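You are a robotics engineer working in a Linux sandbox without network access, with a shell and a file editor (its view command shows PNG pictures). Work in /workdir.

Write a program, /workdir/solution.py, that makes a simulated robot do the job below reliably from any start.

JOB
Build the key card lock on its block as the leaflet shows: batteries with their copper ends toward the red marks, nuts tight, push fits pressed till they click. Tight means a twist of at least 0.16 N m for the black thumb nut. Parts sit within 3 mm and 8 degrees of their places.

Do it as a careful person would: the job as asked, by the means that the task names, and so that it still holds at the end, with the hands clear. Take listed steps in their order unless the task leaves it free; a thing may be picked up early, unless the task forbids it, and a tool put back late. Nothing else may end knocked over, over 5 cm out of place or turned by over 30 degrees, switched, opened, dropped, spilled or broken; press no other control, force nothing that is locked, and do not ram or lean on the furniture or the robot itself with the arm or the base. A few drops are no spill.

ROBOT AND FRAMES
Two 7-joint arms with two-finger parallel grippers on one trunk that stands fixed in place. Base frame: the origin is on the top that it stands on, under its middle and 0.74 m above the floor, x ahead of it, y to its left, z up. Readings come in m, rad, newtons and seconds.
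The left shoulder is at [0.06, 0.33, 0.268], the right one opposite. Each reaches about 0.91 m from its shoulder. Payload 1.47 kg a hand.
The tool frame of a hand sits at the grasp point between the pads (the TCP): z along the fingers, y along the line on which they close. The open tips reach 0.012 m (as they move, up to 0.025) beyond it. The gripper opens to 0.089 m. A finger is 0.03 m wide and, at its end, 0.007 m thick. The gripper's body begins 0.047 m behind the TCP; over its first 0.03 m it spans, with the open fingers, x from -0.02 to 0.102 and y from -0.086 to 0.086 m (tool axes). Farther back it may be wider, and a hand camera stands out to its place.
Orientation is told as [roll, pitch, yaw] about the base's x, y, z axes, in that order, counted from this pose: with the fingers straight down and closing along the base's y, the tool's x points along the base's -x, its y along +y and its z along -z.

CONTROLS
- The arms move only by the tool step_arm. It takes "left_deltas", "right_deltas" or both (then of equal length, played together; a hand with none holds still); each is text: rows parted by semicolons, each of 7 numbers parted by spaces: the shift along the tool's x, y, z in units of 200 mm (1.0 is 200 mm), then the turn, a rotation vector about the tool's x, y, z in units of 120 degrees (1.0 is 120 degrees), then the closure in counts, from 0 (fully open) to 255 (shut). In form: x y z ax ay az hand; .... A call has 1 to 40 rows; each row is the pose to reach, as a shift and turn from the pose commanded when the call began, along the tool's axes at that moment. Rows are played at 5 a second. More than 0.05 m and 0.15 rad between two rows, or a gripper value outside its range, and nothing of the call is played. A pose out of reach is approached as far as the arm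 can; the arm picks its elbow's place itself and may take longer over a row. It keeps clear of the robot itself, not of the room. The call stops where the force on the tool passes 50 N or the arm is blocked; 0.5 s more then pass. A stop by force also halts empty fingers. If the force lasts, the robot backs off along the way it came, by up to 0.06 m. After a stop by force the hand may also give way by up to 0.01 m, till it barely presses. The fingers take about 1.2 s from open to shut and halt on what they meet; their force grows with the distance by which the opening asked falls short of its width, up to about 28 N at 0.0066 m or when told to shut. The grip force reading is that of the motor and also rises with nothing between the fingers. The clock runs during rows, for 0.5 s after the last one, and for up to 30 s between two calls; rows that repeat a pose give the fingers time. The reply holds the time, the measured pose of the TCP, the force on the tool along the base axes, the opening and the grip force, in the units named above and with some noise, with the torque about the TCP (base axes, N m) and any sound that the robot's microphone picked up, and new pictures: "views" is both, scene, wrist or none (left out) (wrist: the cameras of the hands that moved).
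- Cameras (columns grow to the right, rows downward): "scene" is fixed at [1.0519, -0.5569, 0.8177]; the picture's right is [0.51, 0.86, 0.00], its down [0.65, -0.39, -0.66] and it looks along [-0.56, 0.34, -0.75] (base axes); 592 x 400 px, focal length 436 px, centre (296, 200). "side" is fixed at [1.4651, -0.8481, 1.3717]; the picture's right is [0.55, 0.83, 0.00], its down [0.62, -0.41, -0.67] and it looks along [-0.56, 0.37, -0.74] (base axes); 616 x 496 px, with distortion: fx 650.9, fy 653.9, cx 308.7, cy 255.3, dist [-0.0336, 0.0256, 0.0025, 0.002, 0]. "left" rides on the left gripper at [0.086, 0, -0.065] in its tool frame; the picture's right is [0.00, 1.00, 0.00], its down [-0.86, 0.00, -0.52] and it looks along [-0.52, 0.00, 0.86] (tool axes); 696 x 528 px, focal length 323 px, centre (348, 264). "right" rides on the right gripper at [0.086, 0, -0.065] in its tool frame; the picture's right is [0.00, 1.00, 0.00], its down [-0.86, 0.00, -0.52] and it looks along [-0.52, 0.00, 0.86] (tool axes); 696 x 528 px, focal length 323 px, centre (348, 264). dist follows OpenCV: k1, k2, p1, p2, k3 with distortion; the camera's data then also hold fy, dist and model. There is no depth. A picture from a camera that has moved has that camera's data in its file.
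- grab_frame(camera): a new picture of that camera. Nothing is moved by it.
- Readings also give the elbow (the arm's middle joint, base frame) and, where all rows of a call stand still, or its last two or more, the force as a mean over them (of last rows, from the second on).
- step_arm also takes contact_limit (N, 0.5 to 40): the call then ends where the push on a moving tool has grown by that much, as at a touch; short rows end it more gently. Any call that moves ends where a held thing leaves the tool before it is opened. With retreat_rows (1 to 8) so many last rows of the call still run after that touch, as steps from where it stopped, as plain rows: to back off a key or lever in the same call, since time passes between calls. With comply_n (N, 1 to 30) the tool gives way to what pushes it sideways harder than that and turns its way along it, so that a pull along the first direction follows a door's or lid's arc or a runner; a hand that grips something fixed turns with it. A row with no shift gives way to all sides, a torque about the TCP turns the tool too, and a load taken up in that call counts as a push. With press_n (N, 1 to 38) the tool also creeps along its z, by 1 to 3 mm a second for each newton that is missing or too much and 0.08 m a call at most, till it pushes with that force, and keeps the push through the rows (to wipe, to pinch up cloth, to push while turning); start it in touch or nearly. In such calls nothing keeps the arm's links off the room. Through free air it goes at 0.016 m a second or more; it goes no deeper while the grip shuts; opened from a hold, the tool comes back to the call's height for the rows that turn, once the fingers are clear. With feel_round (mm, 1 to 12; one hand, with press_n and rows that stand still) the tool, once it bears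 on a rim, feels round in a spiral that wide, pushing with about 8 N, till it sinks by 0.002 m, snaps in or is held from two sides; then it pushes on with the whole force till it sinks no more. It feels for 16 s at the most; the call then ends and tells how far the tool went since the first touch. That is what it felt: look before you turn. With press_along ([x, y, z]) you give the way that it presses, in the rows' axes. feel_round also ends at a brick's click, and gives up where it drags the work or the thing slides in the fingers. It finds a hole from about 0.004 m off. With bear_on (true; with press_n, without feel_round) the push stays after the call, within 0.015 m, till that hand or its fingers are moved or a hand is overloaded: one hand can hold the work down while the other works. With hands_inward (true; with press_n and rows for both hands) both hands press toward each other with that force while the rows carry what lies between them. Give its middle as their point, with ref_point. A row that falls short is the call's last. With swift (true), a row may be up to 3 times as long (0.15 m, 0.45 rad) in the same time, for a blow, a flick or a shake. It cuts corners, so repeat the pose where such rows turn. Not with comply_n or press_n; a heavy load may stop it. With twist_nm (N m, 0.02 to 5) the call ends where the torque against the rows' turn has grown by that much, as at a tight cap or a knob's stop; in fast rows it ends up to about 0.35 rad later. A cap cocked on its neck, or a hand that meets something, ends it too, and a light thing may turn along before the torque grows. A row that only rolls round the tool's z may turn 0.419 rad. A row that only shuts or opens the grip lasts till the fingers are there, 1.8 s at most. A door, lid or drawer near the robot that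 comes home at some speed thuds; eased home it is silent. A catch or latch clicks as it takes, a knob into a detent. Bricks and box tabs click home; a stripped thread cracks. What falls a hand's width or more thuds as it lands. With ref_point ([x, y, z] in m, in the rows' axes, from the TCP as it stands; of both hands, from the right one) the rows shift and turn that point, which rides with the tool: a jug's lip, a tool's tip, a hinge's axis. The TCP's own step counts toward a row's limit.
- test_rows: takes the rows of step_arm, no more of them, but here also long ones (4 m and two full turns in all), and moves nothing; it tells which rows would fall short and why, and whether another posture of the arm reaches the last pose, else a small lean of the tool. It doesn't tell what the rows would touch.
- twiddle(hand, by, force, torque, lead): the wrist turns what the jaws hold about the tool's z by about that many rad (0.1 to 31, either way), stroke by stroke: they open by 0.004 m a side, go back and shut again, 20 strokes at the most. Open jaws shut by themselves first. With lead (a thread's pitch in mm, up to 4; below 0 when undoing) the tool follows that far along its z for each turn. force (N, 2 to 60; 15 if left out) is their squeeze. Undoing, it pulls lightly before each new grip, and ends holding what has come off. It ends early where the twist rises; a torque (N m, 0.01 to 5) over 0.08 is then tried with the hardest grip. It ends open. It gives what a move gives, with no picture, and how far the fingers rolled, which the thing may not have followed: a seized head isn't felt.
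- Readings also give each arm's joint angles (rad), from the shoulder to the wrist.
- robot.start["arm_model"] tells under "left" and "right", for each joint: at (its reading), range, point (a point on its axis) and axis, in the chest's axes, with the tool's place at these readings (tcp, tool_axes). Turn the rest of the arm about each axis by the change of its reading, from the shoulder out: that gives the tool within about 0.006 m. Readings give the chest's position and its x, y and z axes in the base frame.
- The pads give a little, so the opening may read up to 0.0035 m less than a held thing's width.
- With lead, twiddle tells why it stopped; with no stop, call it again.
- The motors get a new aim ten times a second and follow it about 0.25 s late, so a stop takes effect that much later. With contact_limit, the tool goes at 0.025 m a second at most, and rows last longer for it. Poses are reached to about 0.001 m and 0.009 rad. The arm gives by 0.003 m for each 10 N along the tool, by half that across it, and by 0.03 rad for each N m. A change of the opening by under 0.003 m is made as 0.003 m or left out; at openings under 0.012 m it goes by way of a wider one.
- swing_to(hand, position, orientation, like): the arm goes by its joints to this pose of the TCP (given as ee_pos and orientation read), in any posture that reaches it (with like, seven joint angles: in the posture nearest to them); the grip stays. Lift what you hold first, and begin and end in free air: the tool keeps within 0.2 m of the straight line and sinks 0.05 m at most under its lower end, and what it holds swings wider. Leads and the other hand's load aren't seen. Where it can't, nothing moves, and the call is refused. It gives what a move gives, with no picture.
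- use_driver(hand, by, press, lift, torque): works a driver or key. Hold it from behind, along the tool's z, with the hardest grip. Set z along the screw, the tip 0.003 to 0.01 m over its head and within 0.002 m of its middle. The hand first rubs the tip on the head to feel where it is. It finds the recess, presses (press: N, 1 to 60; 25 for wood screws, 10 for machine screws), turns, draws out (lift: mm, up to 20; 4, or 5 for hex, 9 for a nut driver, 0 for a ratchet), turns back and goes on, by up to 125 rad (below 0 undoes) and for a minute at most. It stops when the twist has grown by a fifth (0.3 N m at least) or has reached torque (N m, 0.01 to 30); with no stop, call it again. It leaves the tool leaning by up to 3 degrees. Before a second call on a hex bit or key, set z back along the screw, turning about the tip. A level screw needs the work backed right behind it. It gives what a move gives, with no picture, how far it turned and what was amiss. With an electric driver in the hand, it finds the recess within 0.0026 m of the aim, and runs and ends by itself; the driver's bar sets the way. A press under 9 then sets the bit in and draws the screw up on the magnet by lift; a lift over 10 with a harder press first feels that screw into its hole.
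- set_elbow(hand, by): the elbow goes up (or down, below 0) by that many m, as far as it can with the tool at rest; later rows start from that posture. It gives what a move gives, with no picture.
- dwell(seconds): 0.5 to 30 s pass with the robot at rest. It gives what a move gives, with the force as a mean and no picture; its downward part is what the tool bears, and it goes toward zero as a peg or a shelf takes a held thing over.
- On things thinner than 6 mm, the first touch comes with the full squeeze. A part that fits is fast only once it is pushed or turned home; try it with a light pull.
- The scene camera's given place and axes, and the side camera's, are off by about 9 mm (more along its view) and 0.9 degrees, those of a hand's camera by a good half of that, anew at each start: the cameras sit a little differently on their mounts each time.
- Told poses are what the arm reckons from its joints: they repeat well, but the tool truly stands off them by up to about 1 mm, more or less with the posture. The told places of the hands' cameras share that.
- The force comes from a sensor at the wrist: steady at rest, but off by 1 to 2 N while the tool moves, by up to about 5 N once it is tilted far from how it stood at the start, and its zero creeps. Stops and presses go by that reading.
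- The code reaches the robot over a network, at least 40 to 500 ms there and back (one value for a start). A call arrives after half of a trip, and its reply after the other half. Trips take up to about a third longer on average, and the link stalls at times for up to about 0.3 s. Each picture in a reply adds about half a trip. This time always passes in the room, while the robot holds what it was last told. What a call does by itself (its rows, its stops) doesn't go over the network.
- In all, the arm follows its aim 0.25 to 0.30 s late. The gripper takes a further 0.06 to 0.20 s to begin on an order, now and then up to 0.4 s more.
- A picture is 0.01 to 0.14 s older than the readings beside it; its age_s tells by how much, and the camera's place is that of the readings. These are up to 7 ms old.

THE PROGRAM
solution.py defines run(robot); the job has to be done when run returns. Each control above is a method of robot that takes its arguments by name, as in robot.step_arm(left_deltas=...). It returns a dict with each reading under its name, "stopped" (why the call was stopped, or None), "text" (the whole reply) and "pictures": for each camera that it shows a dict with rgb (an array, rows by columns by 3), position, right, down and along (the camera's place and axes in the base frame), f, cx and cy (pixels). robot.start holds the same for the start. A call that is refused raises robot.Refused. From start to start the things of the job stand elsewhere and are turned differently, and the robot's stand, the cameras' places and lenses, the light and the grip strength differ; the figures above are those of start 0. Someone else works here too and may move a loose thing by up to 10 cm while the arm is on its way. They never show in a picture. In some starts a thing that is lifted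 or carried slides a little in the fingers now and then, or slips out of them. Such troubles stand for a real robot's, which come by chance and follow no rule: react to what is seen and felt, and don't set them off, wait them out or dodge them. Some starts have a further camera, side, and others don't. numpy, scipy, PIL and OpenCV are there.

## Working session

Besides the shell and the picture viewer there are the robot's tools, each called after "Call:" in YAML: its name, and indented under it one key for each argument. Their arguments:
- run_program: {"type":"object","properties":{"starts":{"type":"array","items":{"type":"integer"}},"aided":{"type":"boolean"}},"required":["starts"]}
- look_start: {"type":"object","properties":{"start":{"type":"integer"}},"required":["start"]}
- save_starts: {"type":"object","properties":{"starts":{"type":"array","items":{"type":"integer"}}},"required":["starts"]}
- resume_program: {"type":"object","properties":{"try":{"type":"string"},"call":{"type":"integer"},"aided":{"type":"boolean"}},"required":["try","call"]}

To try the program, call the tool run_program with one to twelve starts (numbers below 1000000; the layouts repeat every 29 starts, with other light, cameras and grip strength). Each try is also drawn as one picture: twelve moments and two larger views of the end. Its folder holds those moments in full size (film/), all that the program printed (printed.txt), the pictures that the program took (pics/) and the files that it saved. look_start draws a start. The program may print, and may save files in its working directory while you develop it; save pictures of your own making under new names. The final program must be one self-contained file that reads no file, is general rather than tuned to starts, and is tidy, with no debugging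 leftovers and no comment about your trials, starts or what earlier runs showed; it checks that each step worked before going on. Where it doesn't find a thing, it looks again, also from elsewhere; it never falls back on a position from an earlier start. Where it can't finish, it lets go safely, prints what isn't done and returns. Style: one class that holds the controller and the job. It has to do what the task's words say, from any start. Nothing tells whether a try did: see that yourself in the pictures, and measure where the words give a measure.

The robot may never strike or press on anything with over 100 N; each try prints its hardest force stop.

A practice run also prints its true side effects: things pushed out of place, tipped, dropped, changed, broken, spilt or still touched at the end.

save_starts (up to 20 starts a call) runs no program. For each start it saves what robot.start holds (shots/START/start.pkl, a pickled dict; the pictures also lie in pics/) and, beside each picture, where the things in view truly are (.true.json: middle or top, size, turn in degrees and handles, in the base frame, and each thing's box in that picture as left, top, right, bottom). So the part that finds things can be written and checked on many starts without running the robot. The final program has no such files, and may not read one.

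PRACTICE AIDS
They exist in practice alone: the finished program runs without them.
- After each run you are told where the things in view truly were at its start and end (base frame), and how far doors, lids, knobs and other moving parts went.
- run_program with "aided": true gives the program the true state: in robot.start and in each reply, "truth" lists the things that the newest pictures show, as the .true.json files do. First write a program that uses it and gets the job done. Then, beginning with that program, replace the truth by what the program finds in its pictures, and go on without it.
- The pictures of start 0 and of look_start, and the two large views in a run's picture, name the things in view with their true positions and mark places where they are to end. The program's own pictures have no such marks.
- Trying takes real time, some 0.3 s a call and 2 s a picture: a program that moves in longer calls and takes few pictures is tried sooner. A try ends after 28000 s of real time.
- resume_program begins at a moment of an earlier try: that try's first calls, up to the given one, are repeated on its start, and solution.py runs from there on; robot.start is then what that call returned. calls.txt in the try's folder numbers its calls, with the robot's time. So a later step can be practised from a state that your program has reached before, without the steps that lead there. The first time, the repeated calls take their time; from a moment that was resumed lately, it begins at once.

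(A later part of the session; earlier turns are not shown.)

```bash
cd /workdir && cat dev/s5_job.py
```

```text
# ---------------------------------------------------------------- the job

HANDS = ('left', 'right')
CRUISE = 0.068
SLACK = 0.018
MOST_LEAN = 55 * DEG
ON_BLOCK = (0.005, 0.005, 0.0007, 0.002, 0.002, 0.03)


class LockBuilder:
    def __init__(self, robot):
        self.robot, self.reply, self.arms = robot, robot.start, {}
        for hand in HANDS:
            self.hand, self.arms[hand] = hand, make_arm(robot.start, hand)
            vars(self.arm).update(aim=self.tool(), readings=1, opening=FULL_OPENING, correction=None)
        self.block, self.parts, self.rests, self.held, self.clicked = None, [], [], None, False

    # ------------------------------------------------------------ moving

    @property
    def arm(self):
        return self.arms[self.hand]

    def reading(self, name):
        return np.array(self.reply[f'{self.hand}_{name}'])

    def tool(self):
        turn = Rotation.from_euler('xyz', self.reading('orientation')).as_matrix() @ DOWN
        return pose(self.reading('ee_pos'), turn)

    def note(self, reply, aim=None):
        """Takes in a reply, and keeps track of the commanded pose, from which the rows of the next call count."""
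        self.reply, arm = reply, self.arm
        self.clicked |= 'snap' in reply['text']
        if aim is None or gap(aim, self.tool())[0] > 1.5 * MM or gap(aim, self.tool())[1] > 0.012:
            arm.aim, arm.readings = self.tool(), int(aim is not None)
        else:
            arm.readings = min(arm.readings + 1, 4)
            arm.aim = between(aim, self.tool(), 1 / arm.readings)
        if self.held:
            self.held.frame = self.tool() @ self.held.in_hand
            if 'left the tool' in (reply['stopped'] or ''):
                raise RuntimeError(f'the {self.held.name} slipped out')

    def play(self, poses, **options):
        """Runs the tool through the poses, one for each row, and tells whether nothing stopped it."""
        counts = round(255 * (1 - self.arm.opening / FULL_OPENING))
        for first in range(0, len(poses), 40):
            steps = [inv(self.arm.aim) @ frame for frame in poses[first:first + 40]]
            rows = [' '.join(f'{value:.6f}' for value in (*step[:3, 3] / 0.2, *rotvec(step) / (120 * DEG)))
                    for step in steps]
            text = '; '.join(f'{row} {counts}' for row in rows)
            reply = self.robot.step_arm(**{self.hand + '_deltas': text}, **options)
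            self.note(reply, None if reply['stopped'] or 'press_n' in options else self.arm.aim @ steps[-1])
            if reply['stopped']:
                return False
        return True

    def move(self, target, step=0.03, **options):
        return self.play(line(self.arm.aim, target, step) + [target], **options)

    def set_opening(self, opening):
        self.arm.opening = float(np.clip(opening, 0, FULL_OPENING))
        self.play([self.arm.aim] * 3)
        return float(self.reading('gripper_width'))

    def press(self, force, **options):
        """Pushes straight down with this force, giving way to the sides."""
        down = (-self.arm.aim[2, :3]).round(4).tolist()
        return self.play([self.arm.aim] * 7, press_n=force, press_along=down, comply_n=1.5, **options)

    def swing(self, target):
        angles = Rotation.from_matrix(target[:3, :3] @ DOWN).as_euler('xyz')
        self.note(self.robot.swing_to(hand=self.hand, position=target[:3, 3].tolist(), orientation=angles.tolist(),
                                      like=posture(self.arm, target).tolist()))

    def load(self):
        """What rides on the tool."""
        held = [(self.held.shape, self.held.in_hand)] if self.held else []
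        return [(gripper_shape(round(self.arm.opening / MM)), np.eye(4))] + held

    def route(self, target, height):
        """Poses that lead to above the target by the joints' shortest way, with nothing of the load under a height."""
        points = outline(self.load())

        def lifted(frame):
            return raised(frame, max(0.0, height - apply(frame, points)[:, 2].min()))

        start, end = lifted(self.arm.aim), lifted(target)
        here, there = posture(self.arm, start), posture(self.arm, end)
        if here is None or there is None:
            return [start] + [lifted(frame) for frame in line(start, end)]
        count = int(max(np.abs(there - here).max() / 0.11, gap(start, end)[0] / 0.03)) + 1
        return [start] + [lifted(forward(self.arm, here + (there - here) * k / count)[0])
                          for k in range(1, count)] + [end]

    def travel(self, target):
        """Goes up, across just high enough to clear everything, and down to the target."""
        scene, load = self.obstacles(self.held), self.load()
        for height in np.r_[CRUISE + np.arange(5) * 0.014, np.arange(0.15, 0.31, 0.04)]:
            poses = self.route(target, height)
            if all(clearance(scene, riding(load, frame)) > 0.009 for frame in poses[1:-1]):
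                break
        poses = [self.arm.aim, *poses, target]
        rows = [frame for a, b in zip(poses, poses[1:]) if sum(gap(a, b)) > 1e-4 for frame in line(a, b)]
        self.play(rows + [target])
        if gap(self.tool(), target)[0] > 0.005:
            raise RuntimeError('the arm did not arrive')

    def use(self, hand):
        """Changes over to this hand, with the other one out of the way."""
        if hand != self.hand:
            self.park()
            self.hand = hand
        if self.arm.correction is None:
            self.calibrate_camera()

    def park(self):
        side = 1 if self.hand == 'left' else -1
        self.travel(pose((0.2, 0.68 * side, 0.36), pointing(-90 * DEG * side)))

    # ------------------------------------------------------------ planning

    def things(self, *but):
        """What lies on the table, as far as it is known, without these parts."""
        parts = [(part.shape, part.frame) for part in self.parts if not any(part is other for other in but)]
        return [(BLOCK, self.block)] + parts + self.rests

    def obstacles(self, *but):
        columns = [(COLUMN, pose(arm.points[0] * (1, 1, 0))) for arm in self.arms.values()]
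        return self.things(*but) + columns + [(LEAFLET, self.block)]

    def effort(self, hand, tool, opening, scene, rise=0.06):
        """How awkward it is for a hand to come down to this pose; infinite if it can't."""
        arm = self.arms[hand]
        joints = posture(arm, tool)
        cost = strain(arm, joints)
        if cost < np.inf:
            cost = max(cost, strain(arm, posture(arm, raised(tool, rise))))
        if cost == np.inf or distances([(LEAFLET, self.block)], link_points(arm, joints)).min() < 0.05:
            return np.inf
        room = clearance(scene, [(gripper_shape(round(opening / MM)), tool)])
        return np.inf if room < 0.2 * MM else cost + max(0.0, 1 - room / 0.003)

    def change_cost(self, hand):
        return (hand != self.hand) * (1.0 + (self.arms[hand].correction is None))

    def plan(self, part, places, floor, upright=False):
        """The easiest way to take a part to one of these places, or None."""
        options = []
        for grip in part.kind.grips:
            for axes in grasp_axes(grip):
                for place in places if slant(part.frame[:3, :3] @ axes[:, 2]) < MOST_LEAN else []:
                    turns = [frame[:3, :3] @ axes for frame in (part.frame, place)]
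                    leans = np.array([slant(turn[:, 2]) for turn in turns])
                    if leans[1] < (DEG if upright else MOST_LEAN):
                        sight = sum(max(0.0, slant(turn @ (-0.6, 0, 0.8)) - 0.8) for turn in turns)
                        cost = leans @ (0.4 + leans) + 2 * sight + 0.3 * gap(part.frame, place)[1]
                        options.append((cost, grip, axes, place))
        best = None
        at_pick = self.obstacles(part)
        at_place = self.obstacles(*[other for other in self.parts if other.name == part.name])
        for tried, (cost, grip, axes, place) in enumerate(sorted(options, key=lambda option: option[0])):
            if best and (cost >= best.cost or tried > 150):
                break
            grasp, quality = best_hold(grip, axes, [(part.frame, MAT_TOP + 2 * MM), (place, floor)])
            for hand in HANDS if quality > 0.25 else []:
                total = cost + 3 * (1 - quality) + self.change_cost(hand)
                for frame, slack, scene in ((part.frame, SLACK, at_pick), (place, SLACK / 2, at_place)):
                    if total < (best.cost if best else np.inf):
                        total += self.effort(hand, frame @ grasp, grip.width + slack, scene)
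                if total < (best.cost if best else np.inf):
                    best = SimpleNamespace(cost=total, hand=hand, grip=grip, grasp=grasp, place=place)
        return best

    # ------------------------------------------------------------ seeing

    def look(self):
        picture = self.robot.grab_frame(camera=self.hand)['pictures'][self.hand]
        hides = [(gripper_shape(round(float(self.reading('gripper_width')) / MM)), self.tool())]
        return make_view(picture, np.eye(4) if self.arm.correction is None else self.arm.correction, hides)

    def calibrate_camera(self):
        """Looks at the block from four sides to learn how the camera really sits on the hand."""
        self.arm.opening, matched = FULL_OPENING, []
        others, out = self.things()[1:], self.block[:3, 3] - self.arm.points[0]
        height = max(0.115, outline(self.things())[:, 2].max() + 0.022)
        for yaw in np.arctan2(out[1], out[0]) + np.array([45, 135, 225, 315]) * DEG:
            self.travel(pose((*self.block[:2, 3], height), pointing(yaw)))
            view = self.look()
            rough = seek(view, BLOCK, self.block, others, 0.015, 3 * DEG)
            matched += fit([view], BLOCK, rough, others, FREE, windows=(6, 4, 2.5, 1.5, 1)).matched
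        self.arm.correction, block = calibrate(matched, self.block)
        self.set_block(block)

    def set_block(self, frame):
        for part in self.parts:
            if part.seat is not None:
                part.frame = frame @ inv(self.block) @ part.frame
        self.block = frame

    def measure_block(self, view):
        level = flat(*self.block[:2, 3], MAT_TOP, yaw_of(self.block))
        found = fit([view], BLOCK, level, self.things()[1:], ON_BLOCK)
        if found.share > 0.5:
            self.set_block(found.frame)
        return found.share > 0.5

    def measure_loose(self, part):
        view, others = self.look(), self.things(part)
        rough = seek(view, part.shape, part.frame, others, 0.006, 8 * DEG)
        found = fit([view], part.shape, rough, others, about=pose(apply(rough, part.shape.centre)))
        if found.share < 0.5:
            raise RuntimeError(f'the {part.name} is not where it was')
        part.frame = found.frame

    def measure_held(self, view):
        part = self.held
        found = fit([view], part.shape, part.frame, self.things(part), (0.001, 0, 0, 0, 0.01, 0),
                    self.tool() @ pose(apply(part.in_hand, part.grip.centre)), windows=(2.5, 1.5, 1))
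        if found.share > 0.5 and gap(found.frame, part.frame)[0] < 1.5 * MM:
            part.frame, part.in_hand = found.frame, inv(self.tool()) @ found.frame

    def measure_seated(self, part):
        view = self.look()
        self.measure_block(view)
        found = fit([view], part.shape, part.frame, self.things(part), (0.002, 0.002, 0, 0, 0, 0.05))
        if found.share > 0.5:
            part.frame = found.frame

    # ------------------------------------------------------------ handling

    def take(self, part, plan):
        self.use(plan.hand)
        self.arm.opening = plan.grip.width + SLACK
        tool = part.frame @ plan.grasp
        lowest = outline(riding(self.load(), tool))[:, 2].min()
        self.travel(raised(pose(0.03 * way_up(tool)) @ tool, max(0.0, CRUISE - 0.03 - lowest)))
        self.measure_loose(part)
        tool = part.frame @ plan.grasp
        self.move(pose(0.025 * way_up(tool)) @ tool)
        if not self.move(tool, contact_limit=6):
            raise RuntimeError(f'the fingers met something beside the {part.name}')
        if abs(self.set_opening(plan.grip.width - 0.012) - plan.grip.width) > 2.5 * MM:
            raise RuntimeError(f'the fingers missed the {part.name}')
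        part.grip, part.in_hand, self.held = plan.grip, squeezed(plan.grip, inv(self.tool()) @ part.frame), part
        self.move(raised(self.arm.aim, 0.022), 0.008)

    def release(self, slack=SLACK / 2):
        part, self.held = self.held, None
        self.set_opening(part.grip.width + slack)
        self.move(pose(0.025 * way_up(self.arm.aim)) @ self.arm.aim, 0.01)

    def seat_now(self, part):
        """Where a part belongs: the spindle goes where the follower lies, and the lever where the spindle stands."""
        under = [other for other in self.parts if other.name == {'spindle': 'follower', 'lever': 'spindle'}.get(part.name)]
        seat = self.block @ part.goal
        return under[0].frame @ inv(self.block @ under[0].seat) @ seat if under else seat

    def height(self, part):
        return part.frame[2, 3] - self.seat_now(part)[2, 3]

    def insert(self, part):
        kind = part.kind

        def over(height):
            return raised(self.seat_now(part), height) @ inv(part.in_hand)

        aside = self.block[:3, 1] * (-0.11 if part.name == 'cover' else 0)
        self.travel(pose(aside) @ over(kind.entry + 0.012))
        view = self.look()
        self.measure_held(view)
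        self.measure_block(view)
        if aside.any():
            self.move(over(kind.entry + 0.012))
        self.move(over(kind.entry + 0.003))
        self.clicked = False
        self.move(over(-0.003), 0.002 if kind.entry < 0.03 else 0.004, contact_limit=3)

    def push_home(self):
        """Presses harder and harder till it clicks, and eases off again."""
        for force in (12, 21, 30, 38):
            if not self.clicked:
                self.press(force)
        self.press(1)

    def poke(self, part):
        """Presses a push fit with the closed fingertips."""
        button, scene, options = apply(self.seat_now(part), part.kind.button), self.obstacles(part), []
        for yaw in yaw_of(self.block) + np.arange(0, 360, 180 if part.name == 'battery' else 90) * DEG:
            for lean in np.array([0, 10, 20, 30]) * DEG:
                tool = pose(button, pointing(yaw, lean)) @ pose((0.015 if lean else 0, 0, -tip_reach(0)))
                options.append((self.effort(self.hand, raised(tool, 0.001), 0, scene) + 3 * lean, tool))
        tool = min(options, key=lambda option: option[0])[1]
        self.arm.opening = 0.0
        above = raised(tool, part.kind.rest + 0.008)
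        if gap(self.arm.aim, above)[1] < 0.1:
            self.play(line(self.arm.aim, above, 0.008) + [above] * 3)
        else:
            self.travel(above)
        self.move(raised(tool, -0.002), 0.003, contact_limit=3)
        self.push_home()
        self.move(raised(self.arm.aim, 0.025))

    def screw_down(self, part):
        self.press(4)
        self.held = None
        for _ in range(4):
            self.note(self.robot.twiddle(hand=self.hand, by=31, force=20, torque=0.25, lead=0.8))
            if self.reply['stopped']:
                break
        self.held = part

    def mount(self, name, seat):
        kind = KINDS[name]
        loose = [part for part in self.parts if part.name == name and part.seat is None]
        part = min(loose, key=lambda part: gap(part.frame, self.block @ seat)[0])
        centre = part.shape.centre
        places = [self.block @ seat @ pose(centre, turn) @ pose(-centre) for turn in kind.alike]
        plan = self.plan(part, places, (self.block @ seat)[2, 3] + kind.floor, upright=name == 'nut')
        part.goal = inv(self.block) @ plan.place
        self.take(part, plan)
        self.insert(part)
        if name == 'nut':
            self.screw_down(part)
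        elif kind.button is not None and name != 'battery':
            self.push_home()
        self.release(0.005 if name == 'battery' else SLACK / 2)
        if kind.button is not None and not self.clicked:
            self.poke(part)
        part.frame, part.seat = self.seat_now(part), part.goal
        self.arm.opening = 0.06
        self.play([raised(self.arm.aim, 0.015)] * 4)
        self.measure_seated(part)
```

```bash
cd /workdir && cat dev/xdev.py dev/t_plan.py dev/build.sh; cat /tmp/x1.py
```

```text
# ================================================================ dev only
import pickle, os, time, functools
np.set_printoptions(precision=2, suppress=True, linewidth=200)
TRUE_NAMES = {'battery holder': 'holder', 'lock battery': 'battery', 'card reader module': 'reader', 'clutch motor': 'motor',
              'brass follower': 'follower', 'square spindle': 'spindle', 'lock cover': 'cover', 'black thumb nut': 'nut',
              'privacy turn': 'turn', 'lever handle': 'lever'}
LOG = open('dev.txt', 'a', buffering=1)


def log(*a):
    print(*a, file=LOG)


class Spy:
    def __init__(s, robot, count=0):
        s.robot, s.count, s.start, s.truth = robot, count, robot.start, robot.start.get('truth')
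        s.Refused = robot.Refused

    def __getattr__(s, name):
        def call(**kw):
            r = getattr(s.robot, name)(**kw)
            s.count += 1
            if r.get('truth'): s.truth = r['truth']
            open('log.txt', 'a').write(f'#### {s.count} {name} {str(kw)[-330:]}\n' + r['text'] + '\n')
            extra = [l for l in r['text'].split('\n') if l and not l.startswith(('left_', 'right_', 'chest', 'time_s', 'left joints', 'right joints', 'stops so far'))]
            if name != 'grab_frame' and extra:
                log(f'    [{s.count} {name}]', ' | '.join(extra).replace("the force on the tool changed by as much as was asked; the commanded pose now lies on the row's line, as far along as the tool got", 'TOUCH')[:420])
            return r
        return call


def things_of(truth):
    return truth['things'] if isinstance(truth, dict) else (truth or [])


def true_frame(t, shape):
    f = flat(*t['centre'], t['yaw'] * DEG) @ pose(-shape.centre)
    f[2, 3] = MAT_TOP
    return f


def show(frame, ref=np.eye(4)):
    d = inv(ref) @ frame
    return '(%.2f %.2f %.2f | %.2f %.2f %.2f)' % (*d[:3, 3] / MM, *rotvec(d) / DEG)


def shape_name(shape):
    return 'block' if shape is BLOCK else next((k for k, v in SHAPES.items() if v is shape), None) or next(('rest_' + k for k, v in RESTS.items() if v is shape), 'other')


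DEV = SimpleNamespace(d=None)
plain_fit = fit


def fit(views, shape, frame, others=(), sigmas=ON_TABLE, about=None, windows=(4, 2.5, 1.5, 1)):
    found = plain_fit(views, shape, frame, others, sigmas, about, windows)
    d = DEV.d
    import sys
    who = sys._getframe(1).f_code.co_name
    log(f'    {d.robot.count} {who} {shape_name(shape)} moved', show(found.frame, frame), 'share %.2f' % found.share, 'at', show(found.frame, d.block) if d.block is not None and shape is not BLOCK else show(found.frame))
    v = views[0]
    rec = dict(who=who, call=d.robot.count, hand=d.hand, camera=v.camera, told=v.told, f=v.f, centre=v.centre, name=shape_name(shape), frame=frame, found=found.frame, share=found.share,
               others=[(shape_name(a), b) for a, b in others], sigmas=sigmas, about=about, windows=windows, tool=d.tool(), width=float(d.reading('gripper_width')), block=d.block, truth=d.robot.truth)
    pickle.dump(rec, open('fits.pkl', 'ab'))
    if not os.path.exists(f'v{d.robot.count:03d}.png'):
        cv2.imwrite(f'v{d.robot.count:03d}.png', np.clip(v.rgb, 0, 255).astype(np.uint8)[:, :, ::-1])
    return found


class Dev(LockBuilder):
    def __init__(s, robot, state=None):
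        DEV.d = s
        if state:
            vars(s).update(pickle.load(open(state, 'rb')))
            s.robot = Spy(robot, s.count)
            for p in s.parts: p.shape, p.kind = SHAPES[p.name], KINDS[p.name]
            s.rests = [(RESTS[n], f) for n, f in s.rests]
            return
        super().__init__(Spy(robot))

    def from_truth(s):
        for t in things_of(s.robot.start['truth']):
            if t['name'] == 'lock test block':
                s.block = true_frame(t, BLOCK)
            elif t['name'] in TRUE_NAMES:
                n = TRUE_NAMES[t['name']]
                f = true_frame(t, SHAPES[n])
                s.parts.append(SimpleNamespace(name=n, shape=SHAPES[n], kind=KINDS[n], frame=f, seat=None))
                if n in RESTS: s.rests.append((RESTS[n], f))

    def checkpoint(s, name):
        s.count = s.robot.count
        st = {k: v for k, v in vars(s).items() if k != 'robot'}
        st['rests'] = [(shape_name(a)[5:], f) for a, f in s.rests]
        pickle.dump(st, open(f'cp_{name}.pkl', 'wb'))
        log(f'CHECKPOINT {name} call {s.count}')

    def tell(s, part):
        for t in things_of(s.robot.truth):
            if TRUE_NAMES.get(t['name']) == part.name and np.linalg.norm(np.array(t['centre']) - apply(part.frame, part.shape.centre)) < 0.016:
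                log('    TRUE', part.name, 'off my belief by', (t['centre'] - apply(part.frame, part.shape.centre)) @ s.block[:3, :3] / MM, 'yaw %.0f' % (wrap(t['yaw'] * DEG - yaw_of(s.block)) / DEG), 'tilt', t['tilt'], t['foot_top_z'])

    def where(s, label):
        p = s.held
        at = show(p.frame, s.seat_now(p)) if p else 'tip ' + str(apply(inv(s.block) @ s.tool(), (0, 0, tip_reach(0))) / MM)
        log('   ', label, at, 'F', s.reading('force'), 'M', s.reading('moment'), 'w %.1f' % (s.reading('gripper_width') / MM))

    def plan(s, part, *a, **k):
        t = time.time(); p = super().plan(part, *a, **k)
        if p: log(f'PLAN {part.name} {p.hand} cost {p.cost:.2f} lean {slant((part.frame @ p.grasp)[:3, 2]) / DEG:.0f}/{slant((p.place @ p.grasp)[:3, 2]) / DEG:.0f} x-axis', (inv(s.block) @ p.place @ p.grasp)[:3, 0], 'tip', apply(p.grasp, (0, 0, tip_reach(p.grip.width))) / MM, '%.1f s' % (time.time() - t), 'at %.0f s' % s.reply['time_s'])
        else: log('PLAN none', part.name)
        return p

    def press(s, force, **k):
        r = super().press(force, **k); s.where(f'press {force}'); return r

    def move(s, target, step=0.03, **k):
        r = super().move(target, step, **k)
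        if not r: s.where('touch')
        return r

    def take(s, part, plan):
        super().take(part, plan); log('    taken w %.1f' % (s.reading('gripper_width') / MM), s.reading('grip_force'), 'q', s.reading('joint angles'))

    def measure_seated(s, part):
        r = super().measure_seated(part); s.tell(part); return r

    def measure_held(s, view):
        r = super().measure_held(view); s.tell(s.held); return r

    def calibrate_camera(s):
        super().calibrate_camera(); log('CAL', s.hand, show(s.arm.correction), 'block', show(s.block))

    def begin(s):
        first = min(HANDS, key=lambda h: np.linalg.norm(s.block[:3, 3] - s.arms[h].points[0]))
        for s.hand in sorted(HANDS, key=lambda h: h == first):
            s.move(raised(s.arm.aim, max(0.0, 0.36 - s.arm.aim[2, 3])))
            side = 1 if s.hand == 'left' else -1
            out = s.block[:3, 3] - s.arm.points[0]
            s.swing(pose((0.2, 0.68 * side, 0.36), pointing(-90 * DEG * side)) if s.hand != first else pose((*s.block[:2, 3], 0.34), pointing(np.arctan2(out[1], out[0]) + 45 * DEG)))
        s.use(first)


import sys,os,json,glob,pickle,time
sys.path.insert(0,'/workdir/dev'); os.chdir('/tmp')
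exec(open('/workdir/dev/sol.py').read()+open('/workdir/dev/xdev.py').read())
LOG=sys.stdout
def offline(n):
    st=pickle.load(open(f'/workdir/shots/{n}/start.pkl','rb'))
    T=json.load(open(f'/workdir/shots/0/pics/000_scene.true.json'))['things']
    B0=true_frame(T[0],BLOCK)
    b=[t for f in glob.glob(f'/workdir/shots/{n}/pics/000_*.true.json') for t in json.load(open(f))['things'] if t['name']=='lock test block'][0]
    st['truth']=T
    d=Dev(SimpleNamespace(start=st,Refused=Exception)); d.from_truth()
    M=true_frame(b,BLOCK)@inv(B0); d.block=M@d.block
    for p in d.parts: p.frame=M@p.frame
    d.rests=[(a,M@f) for a,f in d.rests]
    d.hand=min(HANDS, key=lambda h: np.linalg.norm(d.block[:3, 3] - d.arms[h].points[0])); d.arm.correction=np.eye(4)
    return d
if __name__=='__main__':
  for n in map(int,sys.argv[1:]):
    d=offline(n); print('== start',n)
    for name,kind in KINDS.items():
        for seat in kind.seats:
            loose=[p for p in d.parts if p.name==name and p.seat is None]
            part=min(loose,key=lambda part: gap(part.frame,d.block@seat)[0]); c=part.shape.centre
            places=[d.block@seat@pose(c,t)@pose(-c) for t in kind.alike]
            p=d.plan(part,places,(d.block@seat)[2,3]+kind.floor,upright=name=='nut')
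            if p: d.hand=p.hand; d.arm.correction=np.eye(4)
            part.frame=d.block@seat; part.seat=seat
cd /workdir/dev; cat s1_geo.py s2_kit.py s3_vision.py s4_arm.py s5_job.py "$@" > ../solution.py; cat s1_geo.py s2_kit.py s3_vision.py s4_arm.py s5_job.py > sol.py; python -c "import ast;ast.parse(open('../solution.py').read())"
def run(robot):
    d = Dev(robot); d.from_truth(); d.begin(); d.checkpoint('cal')
    for name, kind in KINDS.items():
        for seat in kind.seats:
            d.mount(name, seat)
    d.park()
```

Call:
run_program:
  starts: [0]
  aided: true

```text
start 0: the program ran to its end; ended at 767 s after 264 calls; force stops 0; side effects: none; picture: runs/017_start0/film.png
truly, at the start (base frame, m): lock test block middle [0.581, -0.098, 0.051], turned 8.0 degrees; brass follower middle [0.822, -0.091, 0.015], turned -12.0 degrees; square spindle middle [0.84, -0.176, 0.033], turned 8.0 degrees; lock cover middle [0.598, -0.213, 0.025], turned 8.0 degrees; battery holder middle [0.321, -0.292, 0.016], turned 12.0 degrees; lock battery middle [0.258, -0.173, 0.015], turned 8.0 degrees; lock battery middle [0.342, -0.161, 0.015], turned -172.0 degrees; lock battery middle [0.266, -0.228, 0.015], turned -172.0 degrees; lock battery middle [0.35, -0.215, 0.015], turned 8.0 degrees; card reader module middle [0.472, -0.316, 0.019], turned 8.0 degrees; clutch motor middle [0.55, -0.304, 0.017], turned 78.0 degrees; black thumb nut middle [0.634, -0.292, 0.015], turned 8.0 degrees; black thumb nut middle [0.696, -0.283, 0.015], turned 8.0 degrees; lever handle middle [0.909, -0.135, 0.029], turned 8.0 degrees; privacy turn middle [0.763, -0.273, 0.02], turned 38.0 degrees; door lock leaflet middle [0.492, 0.119, 0.133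], turned 5.0 degrees
truly, at the end (base frame, m): lock test block middle [0.581, -0.098, 0.051], turned 8.0 degrees; brass follower middle [0.673, -0.085, 0.058], turned 10.0 degrees; square spindle middle [0.678, -0.085, 0.077], turned 10.0 degrees; lock cover middle [0.581, -0.098, 0.065], turned 8.0 degrees; battery holder middle [0.504, -0.109, 0.059], turned 8.0 degrees; lock battery middle [0.475, -0.104, 0.062], turned 8.0 degrees; lock battery middle [0.478, -0.122, 0.062], turned 8.0 degrees; lock battery middle [0.531, -0.096, 0.062], turned 8.0 degrees; lock battery middle [0.534, -0.114, 0.062], turned 9.0 degrees; card reader module middle [0.591, -0.097, 0.061], turned 10.0 degrees; clutch motor middle [0.637, -0.09, 0.06], turned 8.0 degrees; black thumb nut middle [0.433, -0.12, 0.089], turned -2.0 degrees; black thumb nut middle [0.619, -0.093, 0.089], turned 2.0 degrees; lever handle middle [0.687, -0.136, 0.1], turned 10.0 degrees; privacy turn middle [0.717, -0.078, 0.094], turned 9.0 degrees
```

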